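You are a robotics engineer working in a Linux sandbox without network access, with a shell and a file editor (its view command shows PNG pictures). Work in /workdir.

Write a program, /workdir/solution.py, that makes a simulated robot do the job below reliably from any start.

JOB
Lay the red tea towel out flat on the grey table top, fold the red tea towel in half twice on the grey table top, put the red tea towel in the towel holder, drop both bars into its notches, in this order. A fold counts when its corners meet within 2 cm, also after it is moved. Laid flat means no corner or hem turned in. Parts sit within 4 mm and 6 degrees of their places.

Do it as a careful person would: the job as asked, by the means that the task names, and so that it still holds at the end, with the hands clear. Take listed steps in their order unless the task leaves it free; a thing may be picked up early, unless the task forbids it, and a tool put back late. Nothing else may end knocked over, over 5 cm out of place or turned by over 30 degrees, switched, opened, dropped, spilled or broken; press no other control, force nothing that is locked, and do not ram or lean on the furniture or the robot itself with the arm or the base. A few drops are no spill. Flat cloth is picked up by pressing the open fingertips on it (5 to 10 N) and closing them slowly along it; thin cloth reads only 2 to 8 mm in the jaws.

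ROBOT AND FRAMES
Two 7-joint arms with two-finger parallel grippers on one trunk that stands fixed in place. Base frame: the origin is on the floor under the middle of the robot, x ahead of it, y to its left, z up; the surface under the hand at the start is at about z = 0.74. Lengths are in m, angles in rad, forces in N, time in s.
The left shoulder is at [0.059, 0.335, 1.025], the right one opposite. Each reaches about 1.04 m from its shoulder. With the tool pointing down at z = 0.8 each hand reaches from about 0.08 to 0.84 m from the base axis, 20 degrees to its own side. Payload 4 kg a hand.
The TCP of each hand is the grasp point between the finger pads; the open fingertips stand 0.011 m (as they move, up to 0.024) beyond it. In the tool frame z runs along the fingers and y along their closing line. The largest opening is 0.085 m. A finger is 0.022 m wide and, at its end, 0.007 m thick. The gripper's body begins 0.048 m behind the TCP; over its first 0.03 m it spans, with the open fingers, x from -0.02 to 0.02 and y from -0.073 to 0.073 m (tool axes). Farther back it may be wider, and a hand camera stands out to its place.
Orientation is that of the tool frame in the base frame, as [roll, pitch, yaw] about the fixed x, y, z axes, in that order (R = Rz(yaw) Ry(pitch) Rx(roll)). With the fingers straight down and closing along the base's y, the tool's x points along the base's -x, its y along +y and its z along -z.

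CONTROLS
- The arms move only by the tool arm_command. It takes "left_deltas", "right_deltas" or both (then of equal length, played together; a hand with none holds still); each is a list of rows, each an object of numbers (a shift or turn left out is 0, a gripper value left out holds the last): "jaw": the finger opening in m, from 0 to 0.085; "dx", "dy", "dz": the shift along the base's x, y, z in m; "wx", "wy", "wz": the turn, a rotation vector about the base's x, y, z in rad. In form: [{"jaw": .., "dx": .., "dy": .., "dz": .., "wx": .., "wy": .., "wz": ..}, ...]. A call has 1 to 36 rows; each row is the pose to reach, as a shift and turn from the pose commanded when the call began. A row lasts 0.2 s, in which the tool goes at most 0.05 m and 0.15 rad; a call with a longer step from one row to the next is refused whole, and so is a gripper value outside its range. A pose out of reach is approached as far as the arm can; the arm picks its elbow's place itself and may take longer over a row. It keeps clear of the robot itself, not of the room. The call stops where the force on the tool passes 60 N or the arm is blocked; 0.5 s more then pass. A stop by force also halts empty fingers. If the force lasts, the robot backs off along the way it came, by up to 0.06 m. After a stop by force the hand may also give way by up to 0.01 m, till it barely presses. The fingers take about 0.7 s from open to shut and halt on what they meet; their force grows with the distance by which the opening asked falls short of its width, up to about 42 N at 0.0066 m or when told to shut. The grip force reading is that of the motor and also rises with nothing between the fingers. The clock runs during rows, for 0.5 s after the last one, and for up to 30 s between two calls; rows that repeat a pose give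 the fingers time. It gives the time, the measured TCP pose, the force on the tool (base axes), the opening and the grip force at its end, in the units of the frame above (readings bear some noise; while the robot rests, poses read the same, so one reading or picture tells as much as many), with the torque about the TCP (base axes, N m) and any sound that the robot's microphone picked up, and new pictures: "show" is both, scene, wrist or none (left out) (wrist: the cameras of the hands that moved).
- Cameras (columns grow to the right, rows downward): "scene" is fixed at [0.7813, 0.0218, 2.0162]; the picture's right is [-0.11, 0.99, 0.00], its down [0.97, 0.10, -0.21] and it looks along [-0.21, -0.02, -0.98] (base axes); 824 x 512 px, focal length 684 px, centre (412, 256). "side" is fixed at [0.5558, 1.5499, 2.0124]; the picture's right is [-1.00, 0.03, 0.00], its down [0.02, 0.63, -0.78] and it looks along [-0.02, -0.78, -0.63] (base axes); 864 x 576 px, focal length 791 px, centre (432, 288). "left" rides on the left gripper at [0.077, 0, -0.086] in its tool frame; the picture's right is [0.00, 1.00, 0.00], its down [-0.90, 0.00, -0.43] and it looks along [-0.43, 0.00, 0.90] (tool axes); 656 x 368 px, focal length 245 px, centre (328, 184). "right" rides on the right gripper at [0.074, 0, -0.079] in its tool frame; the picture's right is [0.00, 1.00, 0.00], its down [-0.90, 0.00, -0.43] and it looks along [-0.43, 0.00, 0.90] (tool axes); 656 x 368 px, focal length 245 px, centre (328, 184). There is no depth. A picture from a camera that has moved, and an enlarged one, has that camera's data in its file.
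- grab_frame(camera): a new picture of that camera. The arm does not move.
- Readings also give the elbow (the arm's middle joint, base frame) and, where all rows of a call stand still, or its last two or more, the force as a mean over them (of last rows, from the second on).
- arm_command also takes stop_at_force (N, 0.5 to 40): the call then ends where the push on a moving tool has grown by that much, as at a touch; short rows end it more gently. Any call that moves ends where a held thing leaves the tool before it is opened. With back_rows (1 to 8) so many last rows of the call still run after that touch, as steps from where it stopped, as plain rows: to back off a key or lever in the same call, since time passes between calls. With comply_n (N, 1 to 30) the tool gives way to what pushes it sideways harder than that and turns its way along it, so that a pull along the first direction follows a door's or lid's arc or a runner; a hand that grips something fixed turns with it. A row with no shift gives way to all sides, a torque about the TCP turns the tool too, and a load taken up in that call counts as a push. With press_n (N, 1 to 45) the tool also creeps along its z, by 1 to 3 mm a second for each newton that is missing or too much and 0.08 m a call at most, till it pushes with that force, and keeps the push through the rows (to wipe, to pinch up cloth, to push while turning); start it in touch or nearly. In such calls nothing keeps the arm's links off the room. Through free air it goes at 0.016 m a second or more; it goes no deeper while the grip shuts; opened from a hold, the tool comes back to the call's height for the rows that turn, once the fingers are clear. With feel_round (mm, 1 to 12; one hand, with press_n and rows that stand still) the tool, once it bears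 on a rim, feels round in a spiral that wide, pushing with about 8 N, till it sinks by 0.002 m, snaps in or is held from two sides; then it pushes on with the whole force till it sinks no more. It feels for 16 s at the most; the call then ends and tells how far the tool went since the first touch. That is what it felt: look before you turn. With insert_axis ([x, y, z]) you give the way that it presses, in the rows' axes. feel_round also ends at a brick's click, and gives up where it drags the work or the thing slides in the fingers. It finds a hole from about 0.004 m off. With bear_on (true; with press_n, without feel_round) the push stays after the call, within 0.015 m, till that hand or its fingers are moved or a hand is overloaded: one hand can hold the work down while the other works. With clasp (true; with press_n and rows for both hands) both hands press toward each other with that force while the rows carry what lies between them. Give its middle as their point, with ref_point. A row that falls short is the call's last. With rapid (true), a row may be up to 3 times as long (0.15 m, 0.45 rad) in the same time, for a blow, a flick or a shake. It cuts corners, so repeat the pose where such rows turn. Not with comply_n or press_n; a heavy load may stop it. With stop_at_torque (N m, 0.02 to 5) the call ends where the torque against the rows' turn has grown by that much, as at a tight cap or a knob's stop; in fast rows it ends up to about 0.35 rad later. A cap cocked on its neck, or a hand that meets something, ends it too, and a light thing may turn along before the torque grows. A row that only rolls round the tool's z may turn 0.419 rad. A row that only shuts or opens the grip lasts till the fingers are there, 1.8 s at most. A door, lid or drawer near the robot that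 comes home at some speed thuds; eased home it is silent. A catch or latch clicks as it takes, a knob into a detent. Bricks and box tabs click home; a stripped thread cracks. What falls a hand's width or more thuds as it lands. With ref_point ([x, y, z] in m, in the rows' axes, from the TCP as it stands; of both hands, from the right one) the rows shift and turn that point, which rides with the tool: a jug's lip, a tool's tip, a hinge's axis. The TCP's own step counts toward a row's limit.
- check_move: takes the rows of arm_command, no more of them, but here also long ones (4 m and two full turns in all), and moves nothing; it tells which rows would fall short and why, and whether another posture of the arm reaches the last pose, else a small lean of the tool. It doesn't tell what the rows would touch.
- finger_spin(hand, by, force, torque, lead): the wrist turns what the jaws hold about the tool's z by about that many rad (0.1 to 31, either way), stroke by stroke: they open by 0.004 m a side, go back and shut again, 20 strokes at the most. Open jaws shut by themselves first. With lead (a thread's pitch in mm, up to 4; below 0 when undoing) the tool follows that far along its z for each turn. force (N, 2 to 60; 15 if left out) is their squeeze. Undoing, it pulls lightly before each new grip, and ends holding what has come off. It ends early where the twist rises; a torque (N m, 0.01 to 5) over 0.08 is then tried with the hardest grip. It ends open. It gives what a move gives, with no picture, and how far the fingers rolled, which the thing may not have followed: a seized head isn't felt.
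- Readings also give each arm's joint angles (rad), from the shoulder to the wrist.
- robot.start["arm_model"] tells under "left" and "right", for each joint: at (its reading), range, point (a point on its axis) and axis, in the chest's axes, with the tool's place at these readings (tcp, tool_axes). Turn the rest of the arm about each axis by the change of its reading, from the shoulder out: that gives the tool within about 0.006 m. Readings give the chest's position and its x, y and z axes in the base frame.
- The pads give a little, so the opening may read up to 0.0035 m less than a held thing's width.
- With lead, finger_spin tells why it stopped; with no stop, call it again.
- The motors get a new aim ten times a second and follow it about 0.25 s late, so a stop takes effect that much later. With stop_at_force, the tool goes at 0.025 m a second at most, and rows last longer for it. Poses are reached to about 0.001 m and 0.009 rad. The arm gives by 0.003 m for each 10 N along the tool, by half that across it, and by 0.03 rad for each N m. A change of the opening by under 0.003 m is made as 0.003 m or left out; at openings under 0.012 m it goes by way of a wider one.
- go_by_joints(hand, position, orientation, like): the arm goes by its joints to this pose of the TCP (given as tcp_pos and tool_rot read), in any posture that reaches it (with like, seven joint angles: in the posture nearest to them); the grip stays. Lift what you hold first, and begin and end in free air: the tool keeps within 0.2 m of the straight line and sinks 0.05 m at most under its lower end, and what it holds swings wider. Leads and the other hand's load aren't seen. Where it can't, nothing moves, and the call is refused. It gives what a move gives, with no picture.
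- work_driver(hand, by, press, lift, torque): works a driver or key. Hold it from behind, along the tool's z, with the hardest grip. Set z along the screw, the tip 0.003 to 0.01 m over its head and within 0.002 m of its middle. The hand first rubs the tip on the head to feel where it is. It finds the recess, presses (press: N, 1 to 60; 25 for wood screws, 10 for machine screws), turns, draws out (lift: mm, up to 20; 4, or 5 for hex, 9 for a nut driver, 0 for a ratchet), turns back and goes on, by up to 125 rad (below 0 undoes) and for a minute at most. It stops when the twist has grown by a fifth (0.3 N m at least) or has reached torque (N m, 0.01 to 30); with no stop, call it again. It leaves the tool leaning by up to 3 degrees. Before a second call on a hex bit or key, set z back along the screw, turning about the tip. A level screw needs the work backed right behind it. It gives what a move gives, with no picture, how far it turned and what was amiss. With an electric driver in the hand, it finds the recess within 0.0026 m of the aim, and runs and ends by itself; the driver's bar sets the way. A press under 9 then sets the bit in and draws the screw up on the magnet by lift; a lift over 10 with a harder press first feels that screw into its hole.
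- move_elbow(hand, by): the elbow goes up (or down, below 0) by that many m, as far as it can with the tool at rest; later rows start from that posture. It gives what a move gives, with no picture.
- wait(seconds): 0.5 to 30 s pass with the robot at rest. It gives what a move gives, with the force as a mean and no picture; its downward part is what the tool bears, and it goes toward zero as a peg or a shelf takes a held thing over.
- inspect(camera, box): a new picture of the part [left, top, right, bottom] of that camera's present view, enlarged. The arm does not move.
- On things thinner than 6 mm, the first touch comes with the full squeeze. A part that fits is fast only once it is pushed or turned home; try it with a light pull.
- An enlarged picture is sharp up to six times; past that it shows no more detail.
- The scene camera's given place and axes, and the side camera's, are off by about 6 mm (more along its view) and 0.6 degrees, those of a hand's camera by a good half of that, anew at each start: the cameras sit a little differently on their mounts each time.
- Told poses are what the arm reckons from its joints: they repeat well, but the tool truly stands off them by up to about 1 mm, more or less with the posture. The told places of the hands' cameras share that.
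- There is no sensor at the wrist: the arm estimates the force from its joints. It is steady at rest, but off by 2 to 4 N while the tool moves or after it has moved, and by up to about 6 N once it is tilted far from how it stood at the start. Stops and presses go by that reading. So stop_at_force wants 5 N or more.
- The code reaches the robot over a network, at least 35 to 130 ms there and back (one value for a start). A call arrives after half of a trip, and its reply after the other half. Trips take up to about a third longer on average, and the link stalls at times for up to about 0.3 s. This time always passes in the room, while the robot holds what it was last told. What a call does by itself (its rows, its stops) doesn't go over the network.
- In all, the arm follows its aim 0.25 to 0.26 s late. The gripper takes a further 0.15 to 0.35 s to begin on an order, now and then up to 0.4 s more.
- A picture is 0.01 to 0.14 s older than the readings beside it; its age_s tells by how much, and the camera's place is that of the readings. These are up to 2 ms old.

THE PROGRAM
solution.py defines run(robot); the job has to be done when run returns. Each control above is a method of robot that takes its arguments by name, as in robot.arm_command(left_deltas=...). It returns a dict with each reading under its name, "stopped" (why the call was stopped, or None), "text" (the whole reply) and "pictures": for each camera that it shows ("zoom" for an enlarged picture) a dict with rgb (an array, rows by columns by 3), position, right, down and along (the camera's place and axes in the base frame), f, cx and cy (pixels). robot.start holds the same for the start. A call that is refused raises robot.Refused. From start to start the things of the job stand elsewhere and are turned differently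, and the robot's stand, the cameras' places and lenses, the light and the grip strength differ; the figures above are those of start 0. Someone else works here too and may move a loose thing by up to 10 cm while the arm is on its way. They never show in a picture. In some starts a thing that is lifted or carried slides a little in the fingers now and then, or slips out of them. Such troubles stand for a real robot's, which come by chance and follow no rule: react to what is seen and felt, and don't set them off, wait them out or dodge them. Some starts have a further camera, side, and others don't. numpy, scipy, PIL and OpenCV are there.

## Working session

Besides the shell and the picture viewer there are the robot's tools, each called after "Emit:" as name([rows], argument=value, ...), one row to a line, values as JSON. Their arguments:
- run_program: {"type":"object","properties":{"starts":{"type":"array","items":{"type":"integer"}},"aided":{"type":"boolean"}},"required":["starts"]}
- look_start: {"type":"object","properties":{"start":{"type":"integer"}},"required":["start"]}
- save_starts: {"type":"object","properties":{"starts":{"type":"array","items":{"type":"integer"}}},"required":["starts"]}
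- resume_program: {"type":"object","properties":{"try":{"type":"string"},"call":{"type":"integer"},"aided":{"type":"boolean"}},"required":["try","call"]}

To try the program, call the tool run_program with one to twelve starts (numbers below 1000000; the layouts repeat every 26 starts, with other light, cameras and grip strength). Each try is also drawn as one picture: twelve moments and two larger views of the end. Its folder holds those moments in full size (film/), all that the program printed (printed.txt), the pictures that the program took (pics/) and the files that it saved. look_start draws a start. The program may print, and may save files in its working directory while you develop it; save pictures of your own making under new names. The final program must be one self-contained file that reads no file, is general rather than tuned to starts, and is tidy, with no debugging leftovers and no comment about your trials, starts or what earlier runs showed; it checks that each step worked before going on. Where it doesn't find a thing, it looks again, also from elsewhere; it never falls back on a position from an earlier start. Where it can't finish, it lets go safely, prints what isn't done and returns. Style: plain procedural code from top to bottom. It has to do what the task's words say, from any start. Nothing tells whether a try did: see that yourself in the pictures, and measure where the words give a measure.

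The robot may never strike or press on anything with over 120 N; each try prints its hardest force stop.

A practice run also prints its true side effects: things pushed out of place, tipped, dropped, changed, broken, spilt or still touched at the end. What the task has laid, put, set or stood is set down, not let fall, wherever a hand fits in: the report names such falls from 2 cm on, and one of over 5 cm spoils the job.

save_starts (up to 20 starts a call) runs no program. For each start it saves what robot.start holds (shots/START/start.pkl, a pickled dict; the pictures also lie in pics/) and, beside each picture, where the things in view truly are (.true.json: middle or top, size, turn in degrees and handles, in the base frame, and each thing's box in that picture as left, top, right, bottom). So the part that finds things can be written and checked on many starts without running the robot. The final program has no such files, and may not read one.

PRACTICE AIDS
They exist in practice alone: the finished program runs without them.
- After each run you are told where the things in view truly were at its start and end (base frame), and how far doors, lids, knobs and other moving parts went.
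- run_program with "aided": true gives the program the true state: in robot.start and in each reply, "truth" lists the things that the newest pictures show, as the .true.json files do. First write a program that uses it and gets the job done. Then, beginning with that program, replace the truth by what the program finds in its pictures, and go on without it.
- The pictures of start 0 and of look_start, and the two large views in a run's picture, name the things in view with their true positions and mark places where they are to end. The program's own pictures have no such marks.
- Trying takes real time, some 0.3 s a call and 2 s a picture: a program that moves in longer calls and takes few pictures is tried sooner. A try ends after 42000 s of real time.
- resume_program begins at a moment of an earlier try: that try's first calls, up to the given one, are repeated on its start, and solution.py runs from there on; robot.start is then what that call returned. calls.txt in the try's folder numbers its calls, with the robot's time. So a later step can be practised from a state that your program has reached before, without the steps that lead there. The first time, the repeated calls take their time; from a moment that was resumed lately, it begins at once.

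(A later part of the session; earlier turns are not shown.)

```bash
cd /workdir; cat main.py dev.py exp.py solution.py; ls tools; cat runs/067_start13/solution.py
```

```text
# ---------------------------------------------------------------- the job

def find_holder():
    """Finds the holder roughly in the first pictures, or else in new ones with the hands moved aside."""
    pics = [S["now"]["pictures"][name] for name in ("scene", "right", "left")]
    for y in (0.45, 0.15, None):
        for pic in pics:
            if (pose := rough_holder(pic, *EVERYWHERE)) is not None:
                return pose
        if y is not None:
            pics = list(look({h: {"tip": at([0.4, SIDE[h] * y], 0.4), "yaw": math.pi} for h in HANDS}).values()) + [grab("scene")]
    raise Trouble("the holder is not found")


def table_edges(pics):
    x, y = S["holder"][:2]
    return np.array([table_edge(pics, (0.12, y + 0.26), (x - 0.1, y + 0.7), 0, 1),
                     table_edge(pics, (x - 0.2, y + 0.55), (x + 0.25, y + 1.0), 1, -1)], float)


def set_zone(near, left, right):
    S["wall"] = left - TABLE[1]
    S["table"] = {"near": near, "front": max(near + 0.035, 0.37), "far": near + TABLE[0], "left": left, "right": right,
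                  "middle": max((left + right) / 2, right + LONG / 2 + 0.025)}


def find_zone(scene):
    """Finds the table's near and left edges and the room that holder and bars leave; an edge counts once two looks agree on it."""
    x, y = S["holder"][:2]
    seen = [table_edges([scene])]
    near, left = np.where(np.isnan(seen[0]), (x - 0.3, y + 0.8), seen[0])
    set_zone(near, left, y + HOLDER[1] / 2)
    edges = np.full(2, np.nan)
    for step in (0.1, 0.03, 0.17, 0.0):
        seen.append(table_edges(survey_pictures(S["table"]["front"] + step)))
        edges = np.where(np.isnan(edges) & (np.abs(seen[-1] - seen[:-1]) < 0.035).any(0), seen[-1], edges)
        log("edges", seen[0], seen[-1])
        if not np.isnan(edges).any():
            break
    else:
        raise Trouble("the table's edges are not found")
    xy = S["holder"][:2] - [0.12, 0.0]
    pic = look({"right": over("right", xy, math.pi, 0.47)})["right"]
    pose = rough_holder(pic, xy - 0.4, xy + 0.4)
    S["holder"] = S["holder"] if pose is None else pose
    ends = [bar[1] + abs(math.sin(bar[2])) * BAR / 2 for bar in rough_bars(pic, xy - 0.4, xy + 0.4)]
    set_zone(*edges, max([p[1] for p in box_corners(S["holder"], HOLDER, 0.0)] + ends))
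    log("zone", {k: round(float(v), 3) for k, v in S["table"].items()}, S["holder"], np.array(ends))


def stow_towel():
    """Lays the towel flat, folds it twice and puts it in the holder; whenever a check fails, it begins again."""
    for _ in range(P["attempts"]):
        carried = False
        try:
            flat = lay_flat(); log("FLAT")
            length, breadth = flat["length"] / 2, flat["breadth"] / 2
            first_fold(flat); log("FOLD1")
            strip = measure(survey(), 0.004)
            check_shape(strip, flat["length"] + 0.001, breadth, P["slack1"], "first fold")
            middle = second_fold(strip); log("FOLD2")
            down = along(see_holder()[0][2] - math.pi / 2)
            stack = see_stack("right", middle, down); st("stack")
            check_shape(stack, length, breadth, P["slack2"], "second fold")
            carried = True
            into_holder(stack); log("IN")
            check_in_holder(length, breadth)
            return
        except Retry as why:
            log("AGAIN:", str(why)[:70])
            if carried:
                let_go(["right"])
                fetch_back()
            recover()
    raise Trouble("the towel does not lie folded in the holder")
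import time, pickle, os, re
T0=time.time()
START=int(re.search(r'start(\d+)',os.getcwd()).group(1)) if 'start' in os.getcwd() else -1
def log(*a):
    with open('log.txt','a') as f: print(*[np.round(x,3).tolist() if isinstance(x,np.ndarray) else round(x,4) if isinstance(x,float) else x for x in a],file=f)
def begin(robot):
    S['robot']=robot; note(robot.start); S['arms']=robot.start['arm_model']
    for h in HANDS: read_hand(h)
    S['cams']=dict(robot.start.get('pictures') or {})
def cam(name):
    if name not in S['cams']:
        S['cams'][name]=note(S['robot'].grab_frame(camera=name))['pictures'][name]
    return S['cams'][name]
def thing(name,key=None):
    return [t for t in S['truth'] if t['name']==name and (key is None or key in t)]
def tc(): return np.array(thing('red tea towel')[0]['own_corners'])
def st(tag):
    n=S['now']; t=thing('red tea towel') if 'truth' in S else None
    log(f"[{tag}] t={n['time_s']} real={time.time()-T0:.0f}", *(f"{h[0]}:{np.round(tip_of(h),3).tolist()} y{math.degrees(S[h]['yaw']):.0f} w={n[h+'_width']} F={n[h+'_contact_force']}" for h in HANDS))
    if t and tag[0]!='_': log('      ',t[0]['own_corners'],t[0]['lies_open'],t[0]['top_z'], {k:v for k,v in t[0].items() if k not in ('name','centre','corners','top_z','own_corners','lies_open','box')} or '')
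NS=[0]
def keep(tag,rgb):
    NS[0]+=1; cv2.imwrite(f'v{NS[0]:02d}_{tag}.jpg',np.clip(rgb,0,255).astype(np.uint8)[...,::-1],[cv2.IMWRITE_JPEG_QUALITY,90])
def zoom(name,c,r,tag=None):
    if name=='side' and 'side' not in S['cams']: name='scene'
    pic=cam(name); u=project(pic,c); k=pic['f']*r/((np.array(c)-pic['position'])@pic['along']); h,w=pic['rgb'].shape[:2]
    b=[max(0,u[0]-k*w/h),max(0,u[1]-k),min(w,u[0]+k*w/h),min(h,u[1]+k)]
    try: p=note(S['robot'].inspect(camera=name,box=[int(x) for x in b]))['pictures']['zoom']
    except Exception as e: log('zoom failed',e); return None
    if tag: keep(tag,p['rgb'])
    return p
def snap(name,tag=None):
    p=note(S['robot'].grab_frame(camera=name))['pictures'][name]
    if tag: keep(tag,p['rgb'])
    return p
def draw(view,tips=(),marks=()):
    im=np.ascontiguousarray(np.clip(view['rgb'],0,255).astype(np.uint8)); im[~view['known']]//=3
    P=lambda p:tuple(int(round(x)) for x in ((np.asarray(p)[:2]-view['low'])/view['cell'])[::-1])
    for p,f in zip(view['outline'][::2],view['free'][::2]): cv2.circle(im,P(p),0,(0,255,0) if f else (255,0,255))
    for t in tips:
        for e in t['edges']: cv2.line(im,P(t['point']),P(t['point']+0.03*e),(0,0,255),1)
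        cv2.putText(im,f"{math.degrees(t['angle']):.0f} b{t['blunt']*1000:.0f} w{t['weave']:.1f} {t['runs'][0]*100:.0f}/{t['runs'][1]*100:.0f}",(min(P(t['point'])[0],im.shape[1]-140),P(t['point'])[1]),0,0.45,(0,255,255) if t['clean'] else (255,255,0),1)
    for m in marks: cv2.circle(im,P(m),4,(0,255,255),1)
    return im
def show(tag,view,tips=(),marks=(),pics=None):
    if view is None: log('no view',tag); return
    if 'truth' in S and thing('red tea towel'): marks=list(marks)+list(tc())
    keep(tag,draw(view,tips,marks))
    if pics: pickle.dump((pics,S.get('truth')),open(f'v{NS[0]:02d}_{tag}.pkl','wb'))
def jaws(h,tag):
    if not P.get('jaws'): return
    p=note(S['robot'].inspect(camera=h,box=[228,150,428,262]))['pictures']['zoom']; keep(tag+h[0],p['rgb'])
P=dict(over=0.0025,tries=9,attempts=1,explicit=int(START in (3,13)),slack1=0.009,slack2=0.012,slack3=0.015,jaws=0)
def jw(h,tag): keep(tag,note(S['robot'].inspect(camera=h,box=[218,126,438,250]))['pictures']['zoom']['rgb'])
def set_table(tb):
    near=tb[0]-0.345; S['wall']=tb[1]-0.499
    S['table']=dict(right=tb[1]-0.134,near=near,far=tb[0]+0.345,left=tb[1]+0.499,middle=tb[1]+0.183,front=max(near+0.035,0.37))
def gaps():
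    if 'truth' not in S or not thing('red tea towel'): return ''
    c=tc(); return np.round([norm(c[i]-c[j]) for i,j in ((0,1),(3,2),(0,3),(1,2),(0,2),(1,3))],3)
def truth_of(name):
    return [(t['centre'],t['yaw'],t.get('tilt')) for t in thing(name,'centre')] if 'truth' in S else ''
def dump(tag,pic):
    pickle.dump((pic,S.get('truth')),open(f'v{NS[0]:02d}_{tag}.pkl','wb'))
def restore(robot,folder,jaws=None):
    import ast
    S['robot']=robot; note(robot.start); S['cams']={}; S['arms']=robot.start.get('arm_model') or pickle.load(open('/workdir/shots/13/start.pkl','rb'))['arm_model']
    for h in HANDS:
        read_hand(h); S[h]['jaw']=0.0 if width(h)<0.012 else None
    lines=open(f'/workdir/runs/{folder}/log.txt').read().split('\n')
    z=[l for l in lines if l.startswith('zone')][0]
    S['table']=ast.literal_eval(z[5:z.index('}')+1]); S['holder']=np.array(ast.literal_eval(z[z.index('}')+2:z.index(']')+1]))
    S['wall']=S['table']['left']-TABLE[1]
    m=[np.array(ast.literal_eval(l[6:l.index(']')+1])) for l in lines if l.startswith('mount')]
    if m: S['mount']=dict(zip(HANDS,m)); S['calibrated']=True
    with open('log.txt','a') as f:
        print(z,file=f)
        for l in lines:
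            if l.startswith('mount'): print(l,file=f)
TR=[]
def trace(rows,options):
    n=S['now']; TR.append((rows,{k:v for k,v in options.items()},{k:v for k,v in n.items() if k.endswith(('angles','elbow','tcp_pos','tool_rot')) or k=='time_s'}))
    pickle.dump(TR,open('joints.pkl','wb'))
def watch(hand,course):
    low,high=np.transpose(S['arms'][hand]['range']); room=np.minimum(course-low,high-course).min(0); w=wall_gap(hand,course)
    if room.min()<0.05 or w<0.03: log('   watch',hand,'joint',int(room.argmin())+1,float(room.min()),'wall',float(w))
def on_plane(pic, pixels, z):
    px = np.asarray(pixels, float)
    ray = pic["along"] + ((px[..., :1] - pic["cx"]) * pic["right"] + (px[..., 1:] - pic["cy"]) * pic["down"]) / pic["f"]
    return pic["position"] + ray * (z - pic["position"][2]) / ray[..., 2:]
def sides(box,length,breadth,what):
    try: c=corners_of(box); w=box['way']
    except Retry: return
    log('SIDES',what,np.array([length,breadth]),'len l/r',np.array([(c[2]-c[0])@w,(c[3]-c[1])@w])-length,'br behind/ahead',np.array([(c[0]-c[1])@across(w),(c[2]-c[3])@across(w)])-breadth,gaps(),tc() if 'truth' in S and thing('red tea towel') else '')
def saved_view(folder):
    import glob
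    pics,_=pickle.load(open(sorted(glob.glob(f'/workdir/runs/{folder}/v*_measure.pkl'))[-1],'rb')); return zone_view(pics,0.004)
def snaps(tag,hands=('left',)):
    if P.get('fake') or not P.get('jaws'): return
    for h in hands:
        p=snap(h,tag+h[0]); dump(tag+h[0],p)
def kpair():
    c=tc(); return c[np.argsort(np.linalg.norm(c-S['right']['tip'],axis=1))[:2]]
def krel(tag,guess):
    if P.get('fake') or 'truth' not in S or not thing('red tea towel'): return
    k=kpair(); log(tag,'K-guess',k[0]-guess,k[1]-guess,'lean',S['right']['lean'])
for f in ('core','find','cloth','fold','bars','main','dev','exp'): exec(open(f'/workdir/{f}.py').read())
def run(robot):
    begin(robot)
    try:
        S['holder']=find_holder(); find_zone(robot.start['pictures']['scene'])
        stow_towel()
        drop_bars(); log('BARS')
    except (Trouble,Retry) as why: log('TROUBLE',why)
    st('end'); log('gaps',gaps(),truth_of('towel holder'),truth_of('dark wooden bar'))
__pycache__
brief.py
cloth_021.py
cloth_024.py
cloth_028.py
cloth_030.py
cloth_045.py
cloth_052.py
cloth_053.py
cloth_056.py
cloth_old.py
core_052.py
core_056.py
corners.py
damage.py
ed.py
exp009.py
exp_049.py
exp_051.py
exp_062.py
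exp_064.py
exp_066.py
f1scan.py
f2scan.py
fake.py
fake2.py
fake3.py
flatfit.py
fold_021.py
fold_024.py
fold_028.py
fold_030.py
fold_042.py
fold_043.py
fold_045.py
fold_052.py
fold_053.py
fold_056.py
fold_060.py
fold_066.py
guard.py
ik.py
ikfit.py
last.sh
main_052.py
main_053.py
main_060.py
main_066.py
mont.py
names.py
short.py
solution_045.py
solution_051.py
solution_full.py
tbars.py
tbars2.py
tedge.py
tfind.py
tfind2.py
twist.py
viewpkl.py
for f in ('core','find','cloth','fold','bars','main','dev','exp'): exec(open(f'/workdir/{f}.py').read())
def run(robot):
    restore(robot,'030_start13'); P['jaws']=1
    try:
        strip=outline_box(saved_view('030_start13'),[0,1.]); length,breadth=.246,.1765
        check_shape(strip,.493,breadth,0.02,'first fold')
        middle=second_fold(strip); log('FOLD2')
        down = along(see_holder()[0][2] - math.pi / 2)
        stack = see_stack("right", middle, down); st("stack")
        check_shape(stack, length, breadth, 0.03, "second fold")
        into_holder(stack); log("IN")
        check_in_holder(length, breadth)
    except (Trouble,Retry) as why: log('TROUBLE',why)
```

```bash
cd /workdir; cat tools/brief.py; for s in 0 9 10 6; do echo "== $s"; awk '/^FLAT/{f=1} f' runs/068_start$s/log.txt | grep -A1 -E '^\[(survey|K|level|landed|free|stack|in)\]' | grep -v '^--' | cut -c1-170 | head -16; grep -B3 '^FLAT' runs/068_start$s/log.txt | head -2| cut -c1-200; done
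```

```text
import sys,ast,re,numpy as np
for r in sys.argv[1:]:
    L=open(r+'/log.txt').read().split('\n'); print('==',r); out=[]
    for j,l in enumerate(L):
        if l.startswith('['):
            tag=l[1:l.index(']')]; w='/'.join(str(round(float(x)*1000,1)) if float(x)<.02 else '-' for x in re.findall(r'w=([0-9.]+)',l)); t=re.search(r't=([0-9.]+)',l).group(1)
            if tag in ('survey',): out.append('\n t'+t.split('.')[0])
            elif tag in ('shut','taut','laid','lifted','fold2','hang','end'): out.append(f'{tag}({w})')
        elif l.startswith(('spread','span','hem span','diagonal span')): out.append(l.replace(' ','=').replace('diagonal=span','diag'))
        elif l.startswith(('again','weak','TROUBLE','FLAT','FOLD','IN','BARS','   off')): out.append('<'+l.strip()[:70]+'>')
        elif l.startswith('box'): out.append('box'+' '.join(l.split(']')[1].split()[:5]))
        elif l.startswith('gaps') and (L[j-1].startswith(('FOLD','box')) or 1) and '[' in l: out.append('g'+str([int(x*1000) for x in ast.literal_eval(l[5:l.index(']')+1])]).replace(' ',''))
    print(*out)
== 0
[survey] t=204.8 real=3110 l:[0.5, 0.37, 1.103] y90 w=0.0851 F=[0.0, -0.5, 0.5] r:[0.495, 0.053, 1.102] y270 w=0.0848 F=[-1.4, 1.5, -0.8]
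       [[0.374, -0.068, 0.741], [0.377, -0.056, 0.756], [0.373, 0.431, 0.743], [0.373, 0.43, 0.741]] 0.51 0.756 
[K] t=233.6 real=3375 l:[0.387, 0.341, 0.822] y110 w=0.0023 F=[1.0, 0.4, -0.1] r:[0.396, 0.304, 0.954] y92 w=0.0026 F=[-1.1, 0.1, -2.1]
       [[0.366, 0.372, 0.817], [0.392, 0.362, 0.81], [0.371, 0.421, 0.743], [0.371, 0.42, 0.741]] 0.24 0.97 
[level] t=236.2 real=3414 l:[0.394, 0.273, 0.921] y180 w=0.0023 F=[4.0, 0.8, -0.8] r:[0.524, 0.279, 0.92] y90 w=0.0026 F=[-2.6, 1.1, -0.7]
       [[0.367, 0.273, 0.945], [0.378, 0.29, 0.923], [0.371, 0.421, 0.743], [0.371, 0.42, 0.741]] 0.26 0.947 
[landed] t=239.3 real=3460 l:[0.394, 0.394, 0.758] y180 w=0.0023 F=[6.5, -0.2, -0.9] r:[0.525, 0.4, 0.752] y90 w=0.0026 F=[-4.7, 0.7, -0.4]
       [[0.379, 0.399, 0.784], [0.378, 0.412, 0.757], [0.369, 0.421, 0.743], [0.37, 0.42, 0.741]] 0.26 0.784 
[free] t=242.8 real=3488 l:[0.387, 0.649, 0.991] y180 w=0.0224 F=[-0.3, -0.5, -0.2] r:[0.529, 0.368, 0.859] y90 w=0.0119 F=[0.2, 0.5, -0.9]
       [[0.376, 0.42, 0.764], [0.37, 0.418, 0.744], [0.368, 0.421, 0.742], [0.369, 0.42, 0.741]] 0.26 0.764 
[stack] t=251.3 real=3515 l:[0.388, 0.65, 0.99] y180 w=0.0224 F=[0.4, -1.2, 0.3] r:[0.432, 0.269, 0.95] y180 w=0.0851 F=[-0.4, 0.9, -1.8]
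       [[0.376, 0.42, 0.764], [0.37, 0.418, 0.744], [0.368, 0.421, 0.742], [0.369, 0.42, 0.741]] 0.26 0.764 
[in] t=271.2 real=3780 l:[0.388, 0.65, 0.99] y180 w=0.0224 F=[0.4, -0.2, 1.1] r:[0.506, -0.273, 0.953] y180 w=0.0848 F=[-0.8, 0.8, -1.7]
       [[0.444, -0.164, 0.773], [0.448, -0.145, 0.752], [0.447, -0.143, 0.751], [0.448, -0.142, 0.749]] 0.26 0.773 
box [0.548, 0.215] 89.6 0.4929 0.3578 0.0056 0.0052 [0.001, 0.008, 0.001, 0.004] [0.503, 0.365] free 1.0
gaps [0.341, 0.348, 0.487, 0.489, 0.602, 0.593]
== 9
[survey] t=190.4 real=2701 l:[0.536, 0.019, 1.103] y90 w=0.0853 F=[0.6, -1.1, 0.3] r:[0.543, -0.297, 1.102] y270 w=0.0853 F=[0.5, 0.1, 0.7]
       [[0.415, 0.137, 0.742], [0.419, 0.134, 0.741], [0.418, -0.36, 0.741], [0.417, -0.357, 0.742]] 0.5 0.754 
[K] t=219.2 real=3217 l:[0.428, 0.045, 0.825] y110 w=0.0025 F=[1.8, -0.2, 2.0] r:[0.436, 0.01, 0.955] y93 w=0.0025 F=[0.2, -0.7, -0.5]
       [[0.413, 0.127, 0.742], [0.417, 0.125, 0.741], [0.408, 0.077, 0.813], [0.418, 0.074, 0.806]] 0.25 0.971 
[level] t=222.3 real=3258 l:[0.444, -0.02, 0.921] y180 w=0.0025 F=[5.4, 0.2, -1.6] r:[0.57, -0.013, 0.918] y90 w=0.0025 F=[-5.2, 1.1, 0.2]
       [[0.413, 0.127, 0.742], [0.417, 0.125, 0.741], [0.413, -0.019, 0.943], [0.41, -0.01, 0.929]] 0.26 0.947 
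[landed] t=225.3 real=3297 l:[0.443, 0.103, 0.758] y180 w=0.0025 F=[7.9, -1.3, -1.8] r:[0.571, 0.111, 0.751] y90 w=0.0025 F=[-6.0, 0.1, 1.5]
       [[0.413, 0.129, 0.742], [0.417, 0.125, 0.741], [0.425, 0.106, 0.783], [0.41, 0.116, 0.765]] 0.26 0.783 
[free] t=228.8 real=3321 l:[0.429, 0.358, 0.989] y180 w=0.0223 F=[-1.6, -1.8, 0.7] r:[0.574, 0.079, 0.861] y90 w=0.0122 F=[0.7, 0.7, -1.0]
       [[0.412, 0.128, 0.742], [0.416, 0.125, 0.741], [0.411, 0.127, 0.755], [0.408, 0.128, 0.751]] 0.26 0.756 
[stack] t=236.7 real=3341 l:[0.429, 0.358, 0.989] y180 w=0.0223 F=[-0.3, -0.4, -1.8] r:[0.492, 0.003, 0.953] y180 w=0.0853 F=[0.1, -0.7, -0.7]
       [[0.412, 0.128, 0.742], [0.416, 0.125, 0.741], [0.411, 0.127, 0.755], [0.408, 0.128, 0.751]] 0.26 0.756 
[in] t=257.7 real=3587 l:[0.429, 0.358, 0.989] y180 w=0.0223 F=[1.5, -2.3, 2.2] r:[0.652, -0.623, 0.953] y180 w=0.0853 F=[0.7, 0.6, -0.9]
       [[0.594, -0.497, 0.75], [0.598, -0.498, 0.749], [0.59, -0.5, 0.765], [0.588, -0.498, 0.759]] 0.26 0.765 
box [0.603, -0.149] 91.7 0.4944 0.3566 0.008 0.007 [0.002, 0.008, 0.011, 0.003] [0.504, 0.364] free 1.0
gaps [0.336, 0.342, 0.496, 0.477, 0.602, 0.584]
== 10
[survey] t=300.7 real=3639 l:[0.543, 0.316, 1.103] y90 w=0.0851 F=[-2.9, -1.4, 0.9] r:[0.536, 0.0, 1.102] y270 w=0.0851 F=[1.3, -1.4, 2.8]
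       [[0.415, 0.368, 0.751], [0.416, 0.359, 0.744], [0.421, -0.132, 0.741], [0.416, -0.127, 0.741]] 0.49 0.754 
[K] t=325.5 real=3818 l:[0.427, 0.276, 0.824] y110 w=0.0022 F=[1.5, -2.3, -1.4] r:[0.435, 0.24, 0.954] y92 w=0.0022 F=[0.5, -2.1, 1.0]
       [[0.414, 0.356, 0.75], [0.416, 0.347, 0.744], [0.406, 0.309, 0.815], [0.418, 0.308, 0.808]] 0.24 0.971 
[level] t=328.1 real=3846 l:[0.442, 0.212, 0.921] y180 w=0.0022 F=[4.0, 0.0, -1.6] r:[0.568, 0.22, 0.92] y90 w=0.003 F=[-4.9, -1.1, 2.1]
       [[0.414, 0.355, 0.75], [0.416, 0.347, 0.744], [0.411, 0.212, 0.945], [0.408, 0.222, 0.934]] 0.26 0.948 
[landed] t=331.2 real=3893 l:[0.442, 0.329, 0.757] y180 w=0.0022 F=[6.1, -0.9, -1.1] r:[0.571, 0.337, 0.752] y90 w=0.0022 F=[-5.8, -2.8, 6.1]
       [[0.415, 0.357, 0.747], [0.418, 0.353, 0.741], [0.414, 0.334, 0.782], [0.409, 0.344, 0.769]] 0.25 0.782 
[free] t=334.5 real=3926 l:[0.429, 0.585, 0.991] y180 w=0.0226 F=[-1.8, -0.1, 0.4] r:[0.576, 0.304, 0.859] y90 w=0.0126 F=[1.0, -1.9, 2.7]
       [[0.422, 0.36, 0.747], [0.423, 0.354, 0.741], [0.428, 0.36, 0.765], [0.424, 0.362, 0.755]] 0.25 0.765 
[stack] t=342.7 real=3951 l:[0.43, 0.585, 0.99] y180 w=0.0226 F=[-1.2, -0.6, -0.3] r:[0.48, 0.213, 0.95] y180 w=0.0851 F=[1.5, -1.9, 0.8]
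       [[0.422, 0.36, 0.747], [0.423, 0.354, 0.741], [0.428, 0.36, 0.765], [0.424, 0.362, 0.755]] 0.25 0.765 
[in] t=364.4 real=4242 l:[0.43, 0.585, 0.99] y180 w=0.0226 F=[-1.7, -0.5, 0.7] r:[0.655, -0.325, 0.953] y180 w=0.0851 F=[0.0, -1.7, 3.4]
       [[0.583, -0.203, 0.754], [0.585, -0.203, 0.749], [0.579, -0.217, 0.77], [0.584, -0.203, 0.762]] 0.26 0.77 
box [0.604, 0.166] 89.8 0.4976 0.3567 0.0084 0.0042 [0.01, 0.005, 0.01, 0.005] [0.505, 0.363] free 1.0
gaps [0.353, 0.333, 0.495, 0.48, 0.596, 0.596]
== 6
[survey] t=241.3 real=3333 l:[0.596, 0.37, 1.104] y90 w=0.0848 F=[0.3, 1.6, 0.2] r:[0.56, 0.033, 1.099] y270 w=0.0853 F=[1.2, -1.3, -0.1]
       [[0.469, -0.072, 0.751], [0.469, -0.074, 0.741], [0.473, 0.423, 0.746], [0.472, 0.41, 0.754]] 0.5 0.754 
[K] t=265.9 real=3568 l:[0.481, 0.333, 0.824] y110 w=0.0021 F=[-0.3, 3.8, -5.8] r:[0.489, 0.298, 0.955] y92 w=0.0021 F=[-0.2, -2.7, -0.6]
       [[0.54, 0.374, 0.819], [0.461, 0.372, 0.818], [0.472, 0.409, 0.746], [0.471, 0.396, 0.754]] 0.24 0.965 
[level] t=268.5 real=3618 l:[0.494, 0.266, 0.92] y180 w=0.0016 F=[1.8, 3.0, -4.8] r:[0.624, 0.269, 0.92] y90 w=0.0021 F=[-2.0, 0.2, 1.4]
       [[0.667, 0.308, 0.781], [0.465, 0.271, 0.95], [0.472, 0.409, 0.746], [0.471, 0.396, 0.754]] 0.24 0.95 
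[landed] t=271.6 real=3668 l:[0.496, 0.379, 0.758] y180 w=0.0016 F=[4.7, 2.5, -4.6] r:[0.626, 0.387, 0.754] y90 w=0.0021 F=[-4.2, -1.4, 1.6]
       [[0.642, 0.364, 0.742], [0.469, 0.389, 0.787], [0.472, 0.408, 0.746], [0.471, 0.395, 0.754]] 0.24 0.787 
[free] t=275.7 real=3698 l:[0.484, 0.638, 0.99] y180 w=0.0216 F=[0.6, 1.4, -0.2] r:[0.627, 0.355, 0.857] y90 w=0.012 F=[1.5, -0.8, -1.5]
       [[0.643, 0.364, 0.745], [0.482, 0.427, 0.759], [0.472, 0.409, 0.745], [0.471, 0.396, 0.753]] 0.24 0.781 
[stack] t=283.4 real=3718 l:[0.484, 0.638, 0.989] y180 w=0.0216 F=[-1.0, 1.2, -0.7] r:[0.516, 0.242, 0.944] y180 w=0.0853 F=[0.4, -0.3, -0.2]
       [[0.643, 0.364, 0.745], [0.482, 0.427, 0.759], [0.472, 0.409, 0.745], [0.471, 0.396, 0.753]] 0.24 0.781 
[in] t=303.8 real=3959 l:[0.484, 0.638, 0.989] y180 w=0.0216 F=[-1.1, 0.5, -1.3] r:[0.705, -0.272, 0.954] y180 w=0.0853 F=[1.9, -0.4, 0.5]
       [[0.803, -0.196, 0.752], [0.639, -0.148, 0.767], [0.633, -0.162, 0.753], [0.633, -0.173, 0.761]] 0.25 0.774 
box [0.659, 0.212] 91.9 0.4934 0.3555 0.0067 0.0058 [0.006, 0.004, 0.004, 0.009] [0.503, 0.362] free 1.0
gaps [0.339, 0.341, 0.484, 0.481, 0.599, 0.582]
```

```bash
cd /workdir; grep -A1 -E '^\[(K|level|landed|free|stack|in)\]' runs/067_start13/log.txt | grep -v '^--' | cut -c1-170; for s in 0 9 10 6 4 3; do echo "== $s"; awk '/^FLAT/{exit} {print}' runs/068_start$s/log.txt | grep -A1 -E '^\[(survey)\]' | grep -v -E '^(--|\[)' | tail -4| cut -c1-170; done; echo; grep -A1 -E '^\[(survey)\]' runs/030_start13/log.txt | grep -v -E '^(--|\[)' | cut -c1-170
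```

```text
[K] t=224.4 real=317 l:[0.386, 0.348, 0.825] y110 w=0.0024 F=[-0.4, 0.5, -0.6] r:[0.394, 0.313, 0.955] y92 w=0.0024 F=[-2.1, 0.8, -0.7]
       [[0.37, 0.428, 0.754], [0.375, 0.423, 0.751], [0.365, 0.382, 0.815], [0.377, 0.383, 0.809]] 0.24 0.972 
[level] t=227.2 real=397 l:[0.399, 0.279, 0.921] y180 w=0.0024 F=[4.2, -1.2, -2.3] r:[0.526, 0.286, 0.92] y90 w=0.0024 F=[-5.5, 0.4, 0.9]
       [[0.37, 0.428, 0.754], [0.375, 0.423, 0.751], [0.37, 0.281, 0.947], [0.366, 0.296, 0.936]] 0.25 0.95 
[landed] t=230.4 real=488 l:[0.398, 0.398, 0.757] y180 w=0.0024 F=[5.8, -0.6, -0.7] r:[0.524, 0.41, 0.752] y90 w=0.0024 F=[-9.2, -0.1, 4.0]
       [[0.371, 0.428, 0.755], [0.375, 0.423, 0.751], [0.366, 0.406, 0.781], [0.365, 0.419, 0.771]] 0.25 0.784 
[free] t=233.7 real=539 l:[0.386, 0.659, 0.99] y180 w=0.0225 F=[-0.6, 0.5, -0.3] r:[0.529, 0.377, 0.858] y90 w=0.0123 F=[-2.6, -0.4, -0.2]
       [[0.372, 0.43, 0.749], [0.373, 0.428, 0.747], [0.375, 0.433, 0.759], [0.371, 0.434, 0.752]] 0.25 0.759 
[stack] t=241.8 real=573 l:[0.386, 0.658, 0.99] y180 w=0.0225 F=[-0.3, 0.5, 0.8] r:[0.429, 0.275, 0.947] y180 w=0.0852 F=[-2.2, 0.5, -0.9]
       [[0.372, 0.43, 0.749], [0.373, 0.428, 0.747], [0.375, 0.433, 0.759], [0.371, 0.434, 0.752]] 0.25 0.759 
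[in] t=263.3 real=994 l:[0.386, 0.658, 0.99] y180 w=0.0225 F=[-2.1, 0.6, 0.3] r:[0.555, -0.322, 0.954] y180 w=0.0852 F=[-0.6, -0.8, -0.2]
       [[0.489, -0.194, 0.757], [0.491, -0.193, 0.754], [0.49, -0.194, 0.766], [0.487, -0.194, 0.76]] 0.26 0.766 
== 0
       [[0.726, -0.004, 0.769], [0.41, -0.008, 0.751], [0.431, 0.48, 0.741], [0.698, 0.451, 0.747]] 0.85 0.772 
       [[0.726, -0.004, 0.769], [0.41, -0.008, 0.751], [0.431, 0.48, 0.741], [0.698, 0.451, 0.747]] 0.85 0.772 
       [[0.374, -0.03, 0.741], [0.721, -0.019, 0.745], [0.719, 0.456, 0.756], [0.381, 0.465, 0.741]] 0.98 0.757 
       [[0.719, -0.029, 0.755], [0.378, -0.023, 0.754], [0.376, 0.466, 0.741], [0.724, 0.458, 0.754]] 0.99 0.755 
== 9
       [[0.467, 0.125, 0.741], [0.73, 0.087, 0.743], [0.733, -0.377, 0.767], [0.447, -0.373, 0.741]] 0.82 0.767 
       [[0.467, 0.125, 0.741], [0.73, 0.087, 0.743], [0.733, -0.377, 0.767], [0.447, -0.373, 0.741]] 0.82 0.767 
       [[0.768, 0.102, 0.751], [0.419, 0.103, 0.741], [0.417, -0.386, 0.741], [0.757, -0.381, 0.756]] 0.99 0.756 
       [[0.421, 0.093, 0.741], [0.757, 0.087, 0.758], [0.782, -0.389, 0.752], [0.44, -0.403, 0.741]] 0.99 0.758 
== 10
       [[0.785, 0.404, 0.751], [0.451, 0.405, 0.741], [0.418, -0.076, 0.741], [0.753, -0.082, 0.757]] 0.97 0.757 
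       [[0.435, 0.406, 0.741], [0.745, 0.392, 0.758], [0.751, -0.085, 0.746], [0.45, -0.091, 0.741]] 0.9 0.758 
       [[0.784, 0.405, 0.747], [0.441, 0.408, 0.744], [0.417, -0.078, 0.741], [0.758, -0.079, 0.756]] 0.98 0.756 
       [[0.43, 0.418, 0.741], [0.783, 0.402, 0.746], [0.762, -0.077, 0.756], [0.429, -0.077, 0.741]] 0.98 0.756 
== 6
       [[0.511, -0.044, 0.743], [0.825, -0.03, 0.751], [0.818, 0.458, 0.751], [0.496, 0.441, 0.747]] 0.91 0.756 
       [[0.513, -0.047, 0.75], [0.812, -0.038, 0.747], [0.799, 0.456, 0.749], [0.492, 0.422, 0.752]] 0.89 0.756 
       [[0.81, -0.028, 0.748], [0.534, -0.065, 0.741], [0.468, 0.425, 0.741], [0.79, 0.429, 0.76]] 0.85 0.76 
       [[0.495, -0.041, 0.747], [0.833, -0.022, 0.757], [0.824, 0.459, 0.75], [0.483, 0.443, 0.754]] 0.98 0.757 
== 4
       [[0.667, 0.035, 0.751], [0.398, 0.033, 0.741], [0.417, -0.457, 0.741], [0.702, -0.421, 0.742]] 0.84 0.763 
       [[0.382, 0.06, 0.741], [0.721, 0.054, 0.756], [0.737, -0.428, 0.741], [0.392, -0.43, 0.741]] 0.99 0.756 
       [[0.714, 0.058, 0.756], [0.379, 0.058, 0.741], [0.382, -0.435, 0.747], [0.711, -0.418, 0.756]] 0.98 0.756 
       [[0.38, 0.055, 0.741], [0.718, 0.056, 0.755], [0.745, -0.424, 0.741], [0.399, -0.437, 0.741]] 0.98 0.755 
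== 3
       [[0.691, -0.262, 0.742], [0.536, -0.26, 0.751], [0.539, -0.18, 0.741], [0.493, -0.238, 0.741]] 0.22 0.808 
       [[0.434, -0.083, 0.753], [0.684, 0.006, 0.755], [0.58, -0.447, 0.753], [0.594, -0.468, 0.742]] 0.62 0.782 
       [[0.42, -0.514, 0.746], [0.738, -0.458, 0.756], [0.725, 0.001, 0.75], [0.388, -0.032, 0.757]] 0.96 0.757 
       [[0.713, -0.48, 0.755], [0.381, -0.462, 0.741], [0.4, 0.03, 0.741], [0.751, -0.005, 0.741]] 0.99 0.756 

       [[0.43, 0.209, 0.746], [0.386, 0.098, 0.741], [0.46, 0.003, 0.782], [0.596, 0.232, 0.741]] 0.19 0.814 
       [[0.409, 0.441, 0.747], [0.675, 0.424, 0.753], [0.757, -0.019, 0.747], [0.406, -0.052, 0.741]] 0.86 0.765 
       [[0.409, 0.441, 0.747], [0.675, 0.424, 0.753], [0.757, -0.019, 0.747], [0.406, -0.052, 0.741]] 0.86 0.765 
       [[0.74, 0.429, 0.744], [0.388, 0.435, 0.749], [0.377, -0.057, 0.741], [0.718, -0.05, 0.756]] 0.98 0.756 
       [[0.38, 0.441, 0.746], [0.729, 0.427, 0.748], [0.728, -0.052, 0.752], [0.381, -0.051, 0.741]] 0.98 0.752 
       [[0.373, 0.437, 0.755], [0.377, 0.431, 0.751], [0.375, -0.06, 0.741], [0.375, -0.055, 0.743]] 0.51 0.755 
```

```bash
cd /workdir; for s in 0 6 9 10 4; do echo "== $s"; t=$(awk '/^FOLD1/{f=1} f' runs/068_start$s/log.txt | grep -m1 '^\[survey' | sed 's/.*t=\([0-9.]*\) real.*/\1/'); echo survey $t; grep -A3 -m1 " $t" runs/068_start$s/calls.txt | cut -c1-120; ls runs/068_start$s | grep -E 'measure.pkl' | tr '\n' ' '; awk '/^FOLD1/{f=1} f' runs/068_start$s/log.txt | grep -m1 SIDES | cut -c1-200; done; cat tools/fake.py | head -70
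```

```text
== 0
survey 204.8
71 204.8 s arm_command
72 207.1 s arm_command
73 210.1 s go_by_joints
74 213.3 s arm_command
v16_measure.pkl v18_measure.pkl SIDES first fold [0.493, 0.179] len l/r [0.008, -0.002] br behind/ahead [0.0, -0.001] [0.019, 0.002, 0.498, 0.487, 0.499, 0.486] [[0.374, -0.068, 0.741], [0.377, -0.056, 0.756], [0.373, 0.431, 0.743],
== 6
survey 241.3
87 241.3 s arm_command
88 243.4 s arm_command
89 247.0 s arm_command
90 248.9 s arm_command
v22_measure.pkl v24_measure.pkl SIDES first fold [0.492, 0.177] len l/r [0.009, -0.002] br behind/ahead [-0.0, 0.001] [0.01, 0.015, 0.482, 0.497, 0.495, 0.484] [[0.469, -0.072, 0.751], [0.469, -0.074, 0.741], [0.473, 0.423, 0.746], 
== 9
survey 190.4
71 190.4 s arm_command
72 192.6 s arm_command
73 196.1 s arm_command
74 197.9 s arm_command
v16_measure.pkl v18_measure.pkl SIDES first fold [0.493, 0.178] len l/r [0.008, 0.001] br behind/ahead [-0.002, 0.003] [0.005, 0.003, 0.494, 0.494, 0.497, 0.491] [[0.415, 0.137, 0.742], [0.419, 0.134, 0.741], [0.418, -0.36, 0.741], 
== 10
survey 300.7
109 300.7 s arm_command
110 302.8 s arm_command
111 306.4 s arm_command
112 308.4 s arm_command
v23_measure.pkl v27_measure.pkl v31_measure.pkl v33_measure.pkl SIDES first fold [0.497, 0.178] len l/r [0.009, -0.002] br behind/ahead [-0.001, 0.002] [0.011, 0.007, 0.495, 0.491, 0.5, 0.486] [[0.415, 0.368, 0.751], [0.416, 0.359, 0.744], [0.421, -0.132, 0.741], 
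== 4
survey 363.9
131 363.9 s arm_command
132 366.7 s arm_command
133 370.4 s arm_command
134 372.3 s arm_command
v25_measure.pkl v29_measure.pkl v31_measure.pkl SIDES first fold [0.492, 0.178] len l/r [0.009, -0.0] br behind/ahead [-0.002, -0.001] [0.004, 0.006, 0.492, 0.497, 0.498, 0.491] [[0.374, 0.084, 0.741], [0.378, 0.083, 0.741], [0.375, -0.414, 0.744],
# kinematic dry run (least-change IK) of the fold / carry / look / bar motions for all table places
import pickle,sys
for f in ('core','find','cloth','fold','bars','main','dev','exp'): exec(open(f'/workdir/{f}.py').read())
L=[]
def log(*a): L.append(a)
def st(*a): pass
def gaps(): return ''
def trace(*a): pass
def keep(*a): pass
def jw(*a): pass
def edge_middle(box,way,reach): return box['middle']+way*reach
def dump(*a): pass
def watch(*a): pass
def close_look(aims):
    look({h: {**over(h, t["point"] + 0.02 * t["inward"], yaw, 0.225, 0.24), "jaw": 0.07} for h, (t, yaw) in aims.items()}); return {h:t for h,(t,y) in aims.items()}
class Fake:
    class Refused(Exception): pass
    def __init__(s,start):
        s.q={h:np.array(start[h+'_joint angles'],float) for h in HANDS}; s.t=0; s.stat={}; s.jaw=dict.fromkeys(HANDS,0.085); s.grip=0.004
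    def rep(s):
        d={'stopped':None,'text':'','time_s':s.t,'chest position':[0,0,1.025],'pictures':{h:{'position':np.zeros(3),'right':UP,'down':UP,'along':UP,'rgb':0} for h in HANDS}}
        for h in HANDS:
            p,ax,_=arm_at(h,s.q[h]); d.update({h+'_tcp_pos':p[-1],h+'_tool_rot':Rotation.from_matrix(ax).as_euler('xyz'),h+'_width':max(s.grip,s.jaw[h]),h+'_joint angles':s.q[h].tolist()})
        return d
    def grab_frame(s,camera): return s.rep()
    def tally(s):
        x=s.stat; x['gap']=min(x.get('gap',9),clearance(s.q)); x['wall']=min(x.get('wall',9),wall_gap('right',[s.q['right']]))
        for h in HANDS:
            lo,hi=np.transpose(S['arms'][h]['range']); room=np.minimum(s.q[h]-lo,hi-s.q[h])
            if room.min()<x.get('room',(9,))[0]: x['room']=(room.min(),h[0]+str(room.argmin()+1))
    def go_by_joints(s,hand,position,orientation,like):
        dev=norm(arm_at(hand,(s.q[hand]+like)/2)[0][-1]-position); s.stat['dev']=max(s.stat.get('dev',0),dev*(1 if holds(hand) else 0.3)); s.q[hand]=np.array(like); s.stat['n']=s.stat.get('n',0)+1; s.t+=2; s.tally(); return s.rep()
    def arm_command(s,**k):
        hs=[h for h in HANDS if h+'_deltas' in k]; base={h:arm_at(h,s.q[h]) for h in hs}; prev={h:np.zeros(6) for h in hs}; n=len(k[hs[0]+'_deltas']); assert 1<=n<=36
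        for i in range(n):
            for h in hs:
                row=k[h+'_deltas'][i]; v=np.array([row[x] for x in ('dx','dy','dz','wx','wy','wz')]); s.jaw[h]=row.get('jaw',s.jaw[h]); assert 0<=s.jaw[h]<=0.085
                assert norm(v[:3]-prev[h][:3])<=0.05 and norm(turn_vector(turn(v[3:])@turn(prev[h][3:]).T))<=0.15,(v,prev); prev[h]=v
                for _ in range(3):
                    p,ax,J=arm_at(h,s.q[h]); e=np.r_[base[h][0][-1]+v[:3]-p[-1],turn_vector(turn(v[3:])@base[h][1]@ax.T)]
                    s.q[h]=s.q[h]+J.T@np.linalg.solve(J@J.T+1e-5*np.eye(6),e)
            s.tally()
        s.t+=0.2*n+0.5
        return s.rep()
def stage(name,fn,keep=False):
    r=None
    if not keep: S['robot'].stat={}
    try: r=fn(); err=''
    except Retry as e: err='!!'+str(e)
    x=S['robot'].stat; room=x.get('room',(9,''))
    print(f" {name}:"+(f"g{x['gap']*1000:.0f}" if x.get('gap',9)<0.06 else '')+(f"w{x['wall']*1000:.0f}" if x.get('wall',9)<0.05 else '')+(f"[{room[1]} {room[0]:.2f}]" if room[0]<0.1 else '')+(f"e{x['n']}" if 'n' in x else '')+(f"d{x['dev']*1000:.0f}" if x.get('dev',0)>0.004 else '')+''.join('FLIP' for h in HANDS if abs(S['robot'].q[h][2])>1.4)+err,end='',flush=True); S['robot'].stat={}; return r
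LAY={0:(.578,.026),1:(.678,-.424),4:(.578,-.374),5:(.678,.026),6:(.778,.026),7:(.578,-.174),9:(.728,-.324),10:(.728,-.024),13:(.628,-.024),15:(.678,-.074),17:(.578,-.274),11:(.778,-.224),8:(.628,-.224),14:(.778,-.124)}
def setup(i):
    tb=LAY[i]; start=pickle.load(open(f'/workdir/shots/{i}/start.pkl','rb')); S['arms']=start['arm_model']; S['now']=start
    for h in HANDS: S.pop(h,None)
    S['robot']=Fake(start); note(S['robot'].rep())
    for h in HANDS: read_hand(h)
    set_table(tb); S['holder']=np.array([tb[0]-.06,tb[1]-.3,0,0]); return tb
if __name__=='__main__':
  only=sys.argv[1].split(',') if len(sys.argv)>1 else None
  for kv in sys.argv[2:]: P[kv.split('=')[0]]=float(kv.split('=')[1])
  want=lambda k: only is None or k in only
  for i in LAY:
    tb=setup(i); T=S['table']; print(tb,end='')
    stage('sv',survey_pictures); m=np.array([T['front']+SHORT/2,T['middle']])
    ends=[dict(point=np.array([T['front']+.02,T['middle']+k*.245]),inward=unit([1,-k]),clean=True) for k in (1,-1)]
    if want('flat'):
      _zv,_ft=zone_view,find_tips
      zone_view=lambda *a:None; show=lambda *a,**k:None
      for holder in HANDS:
```

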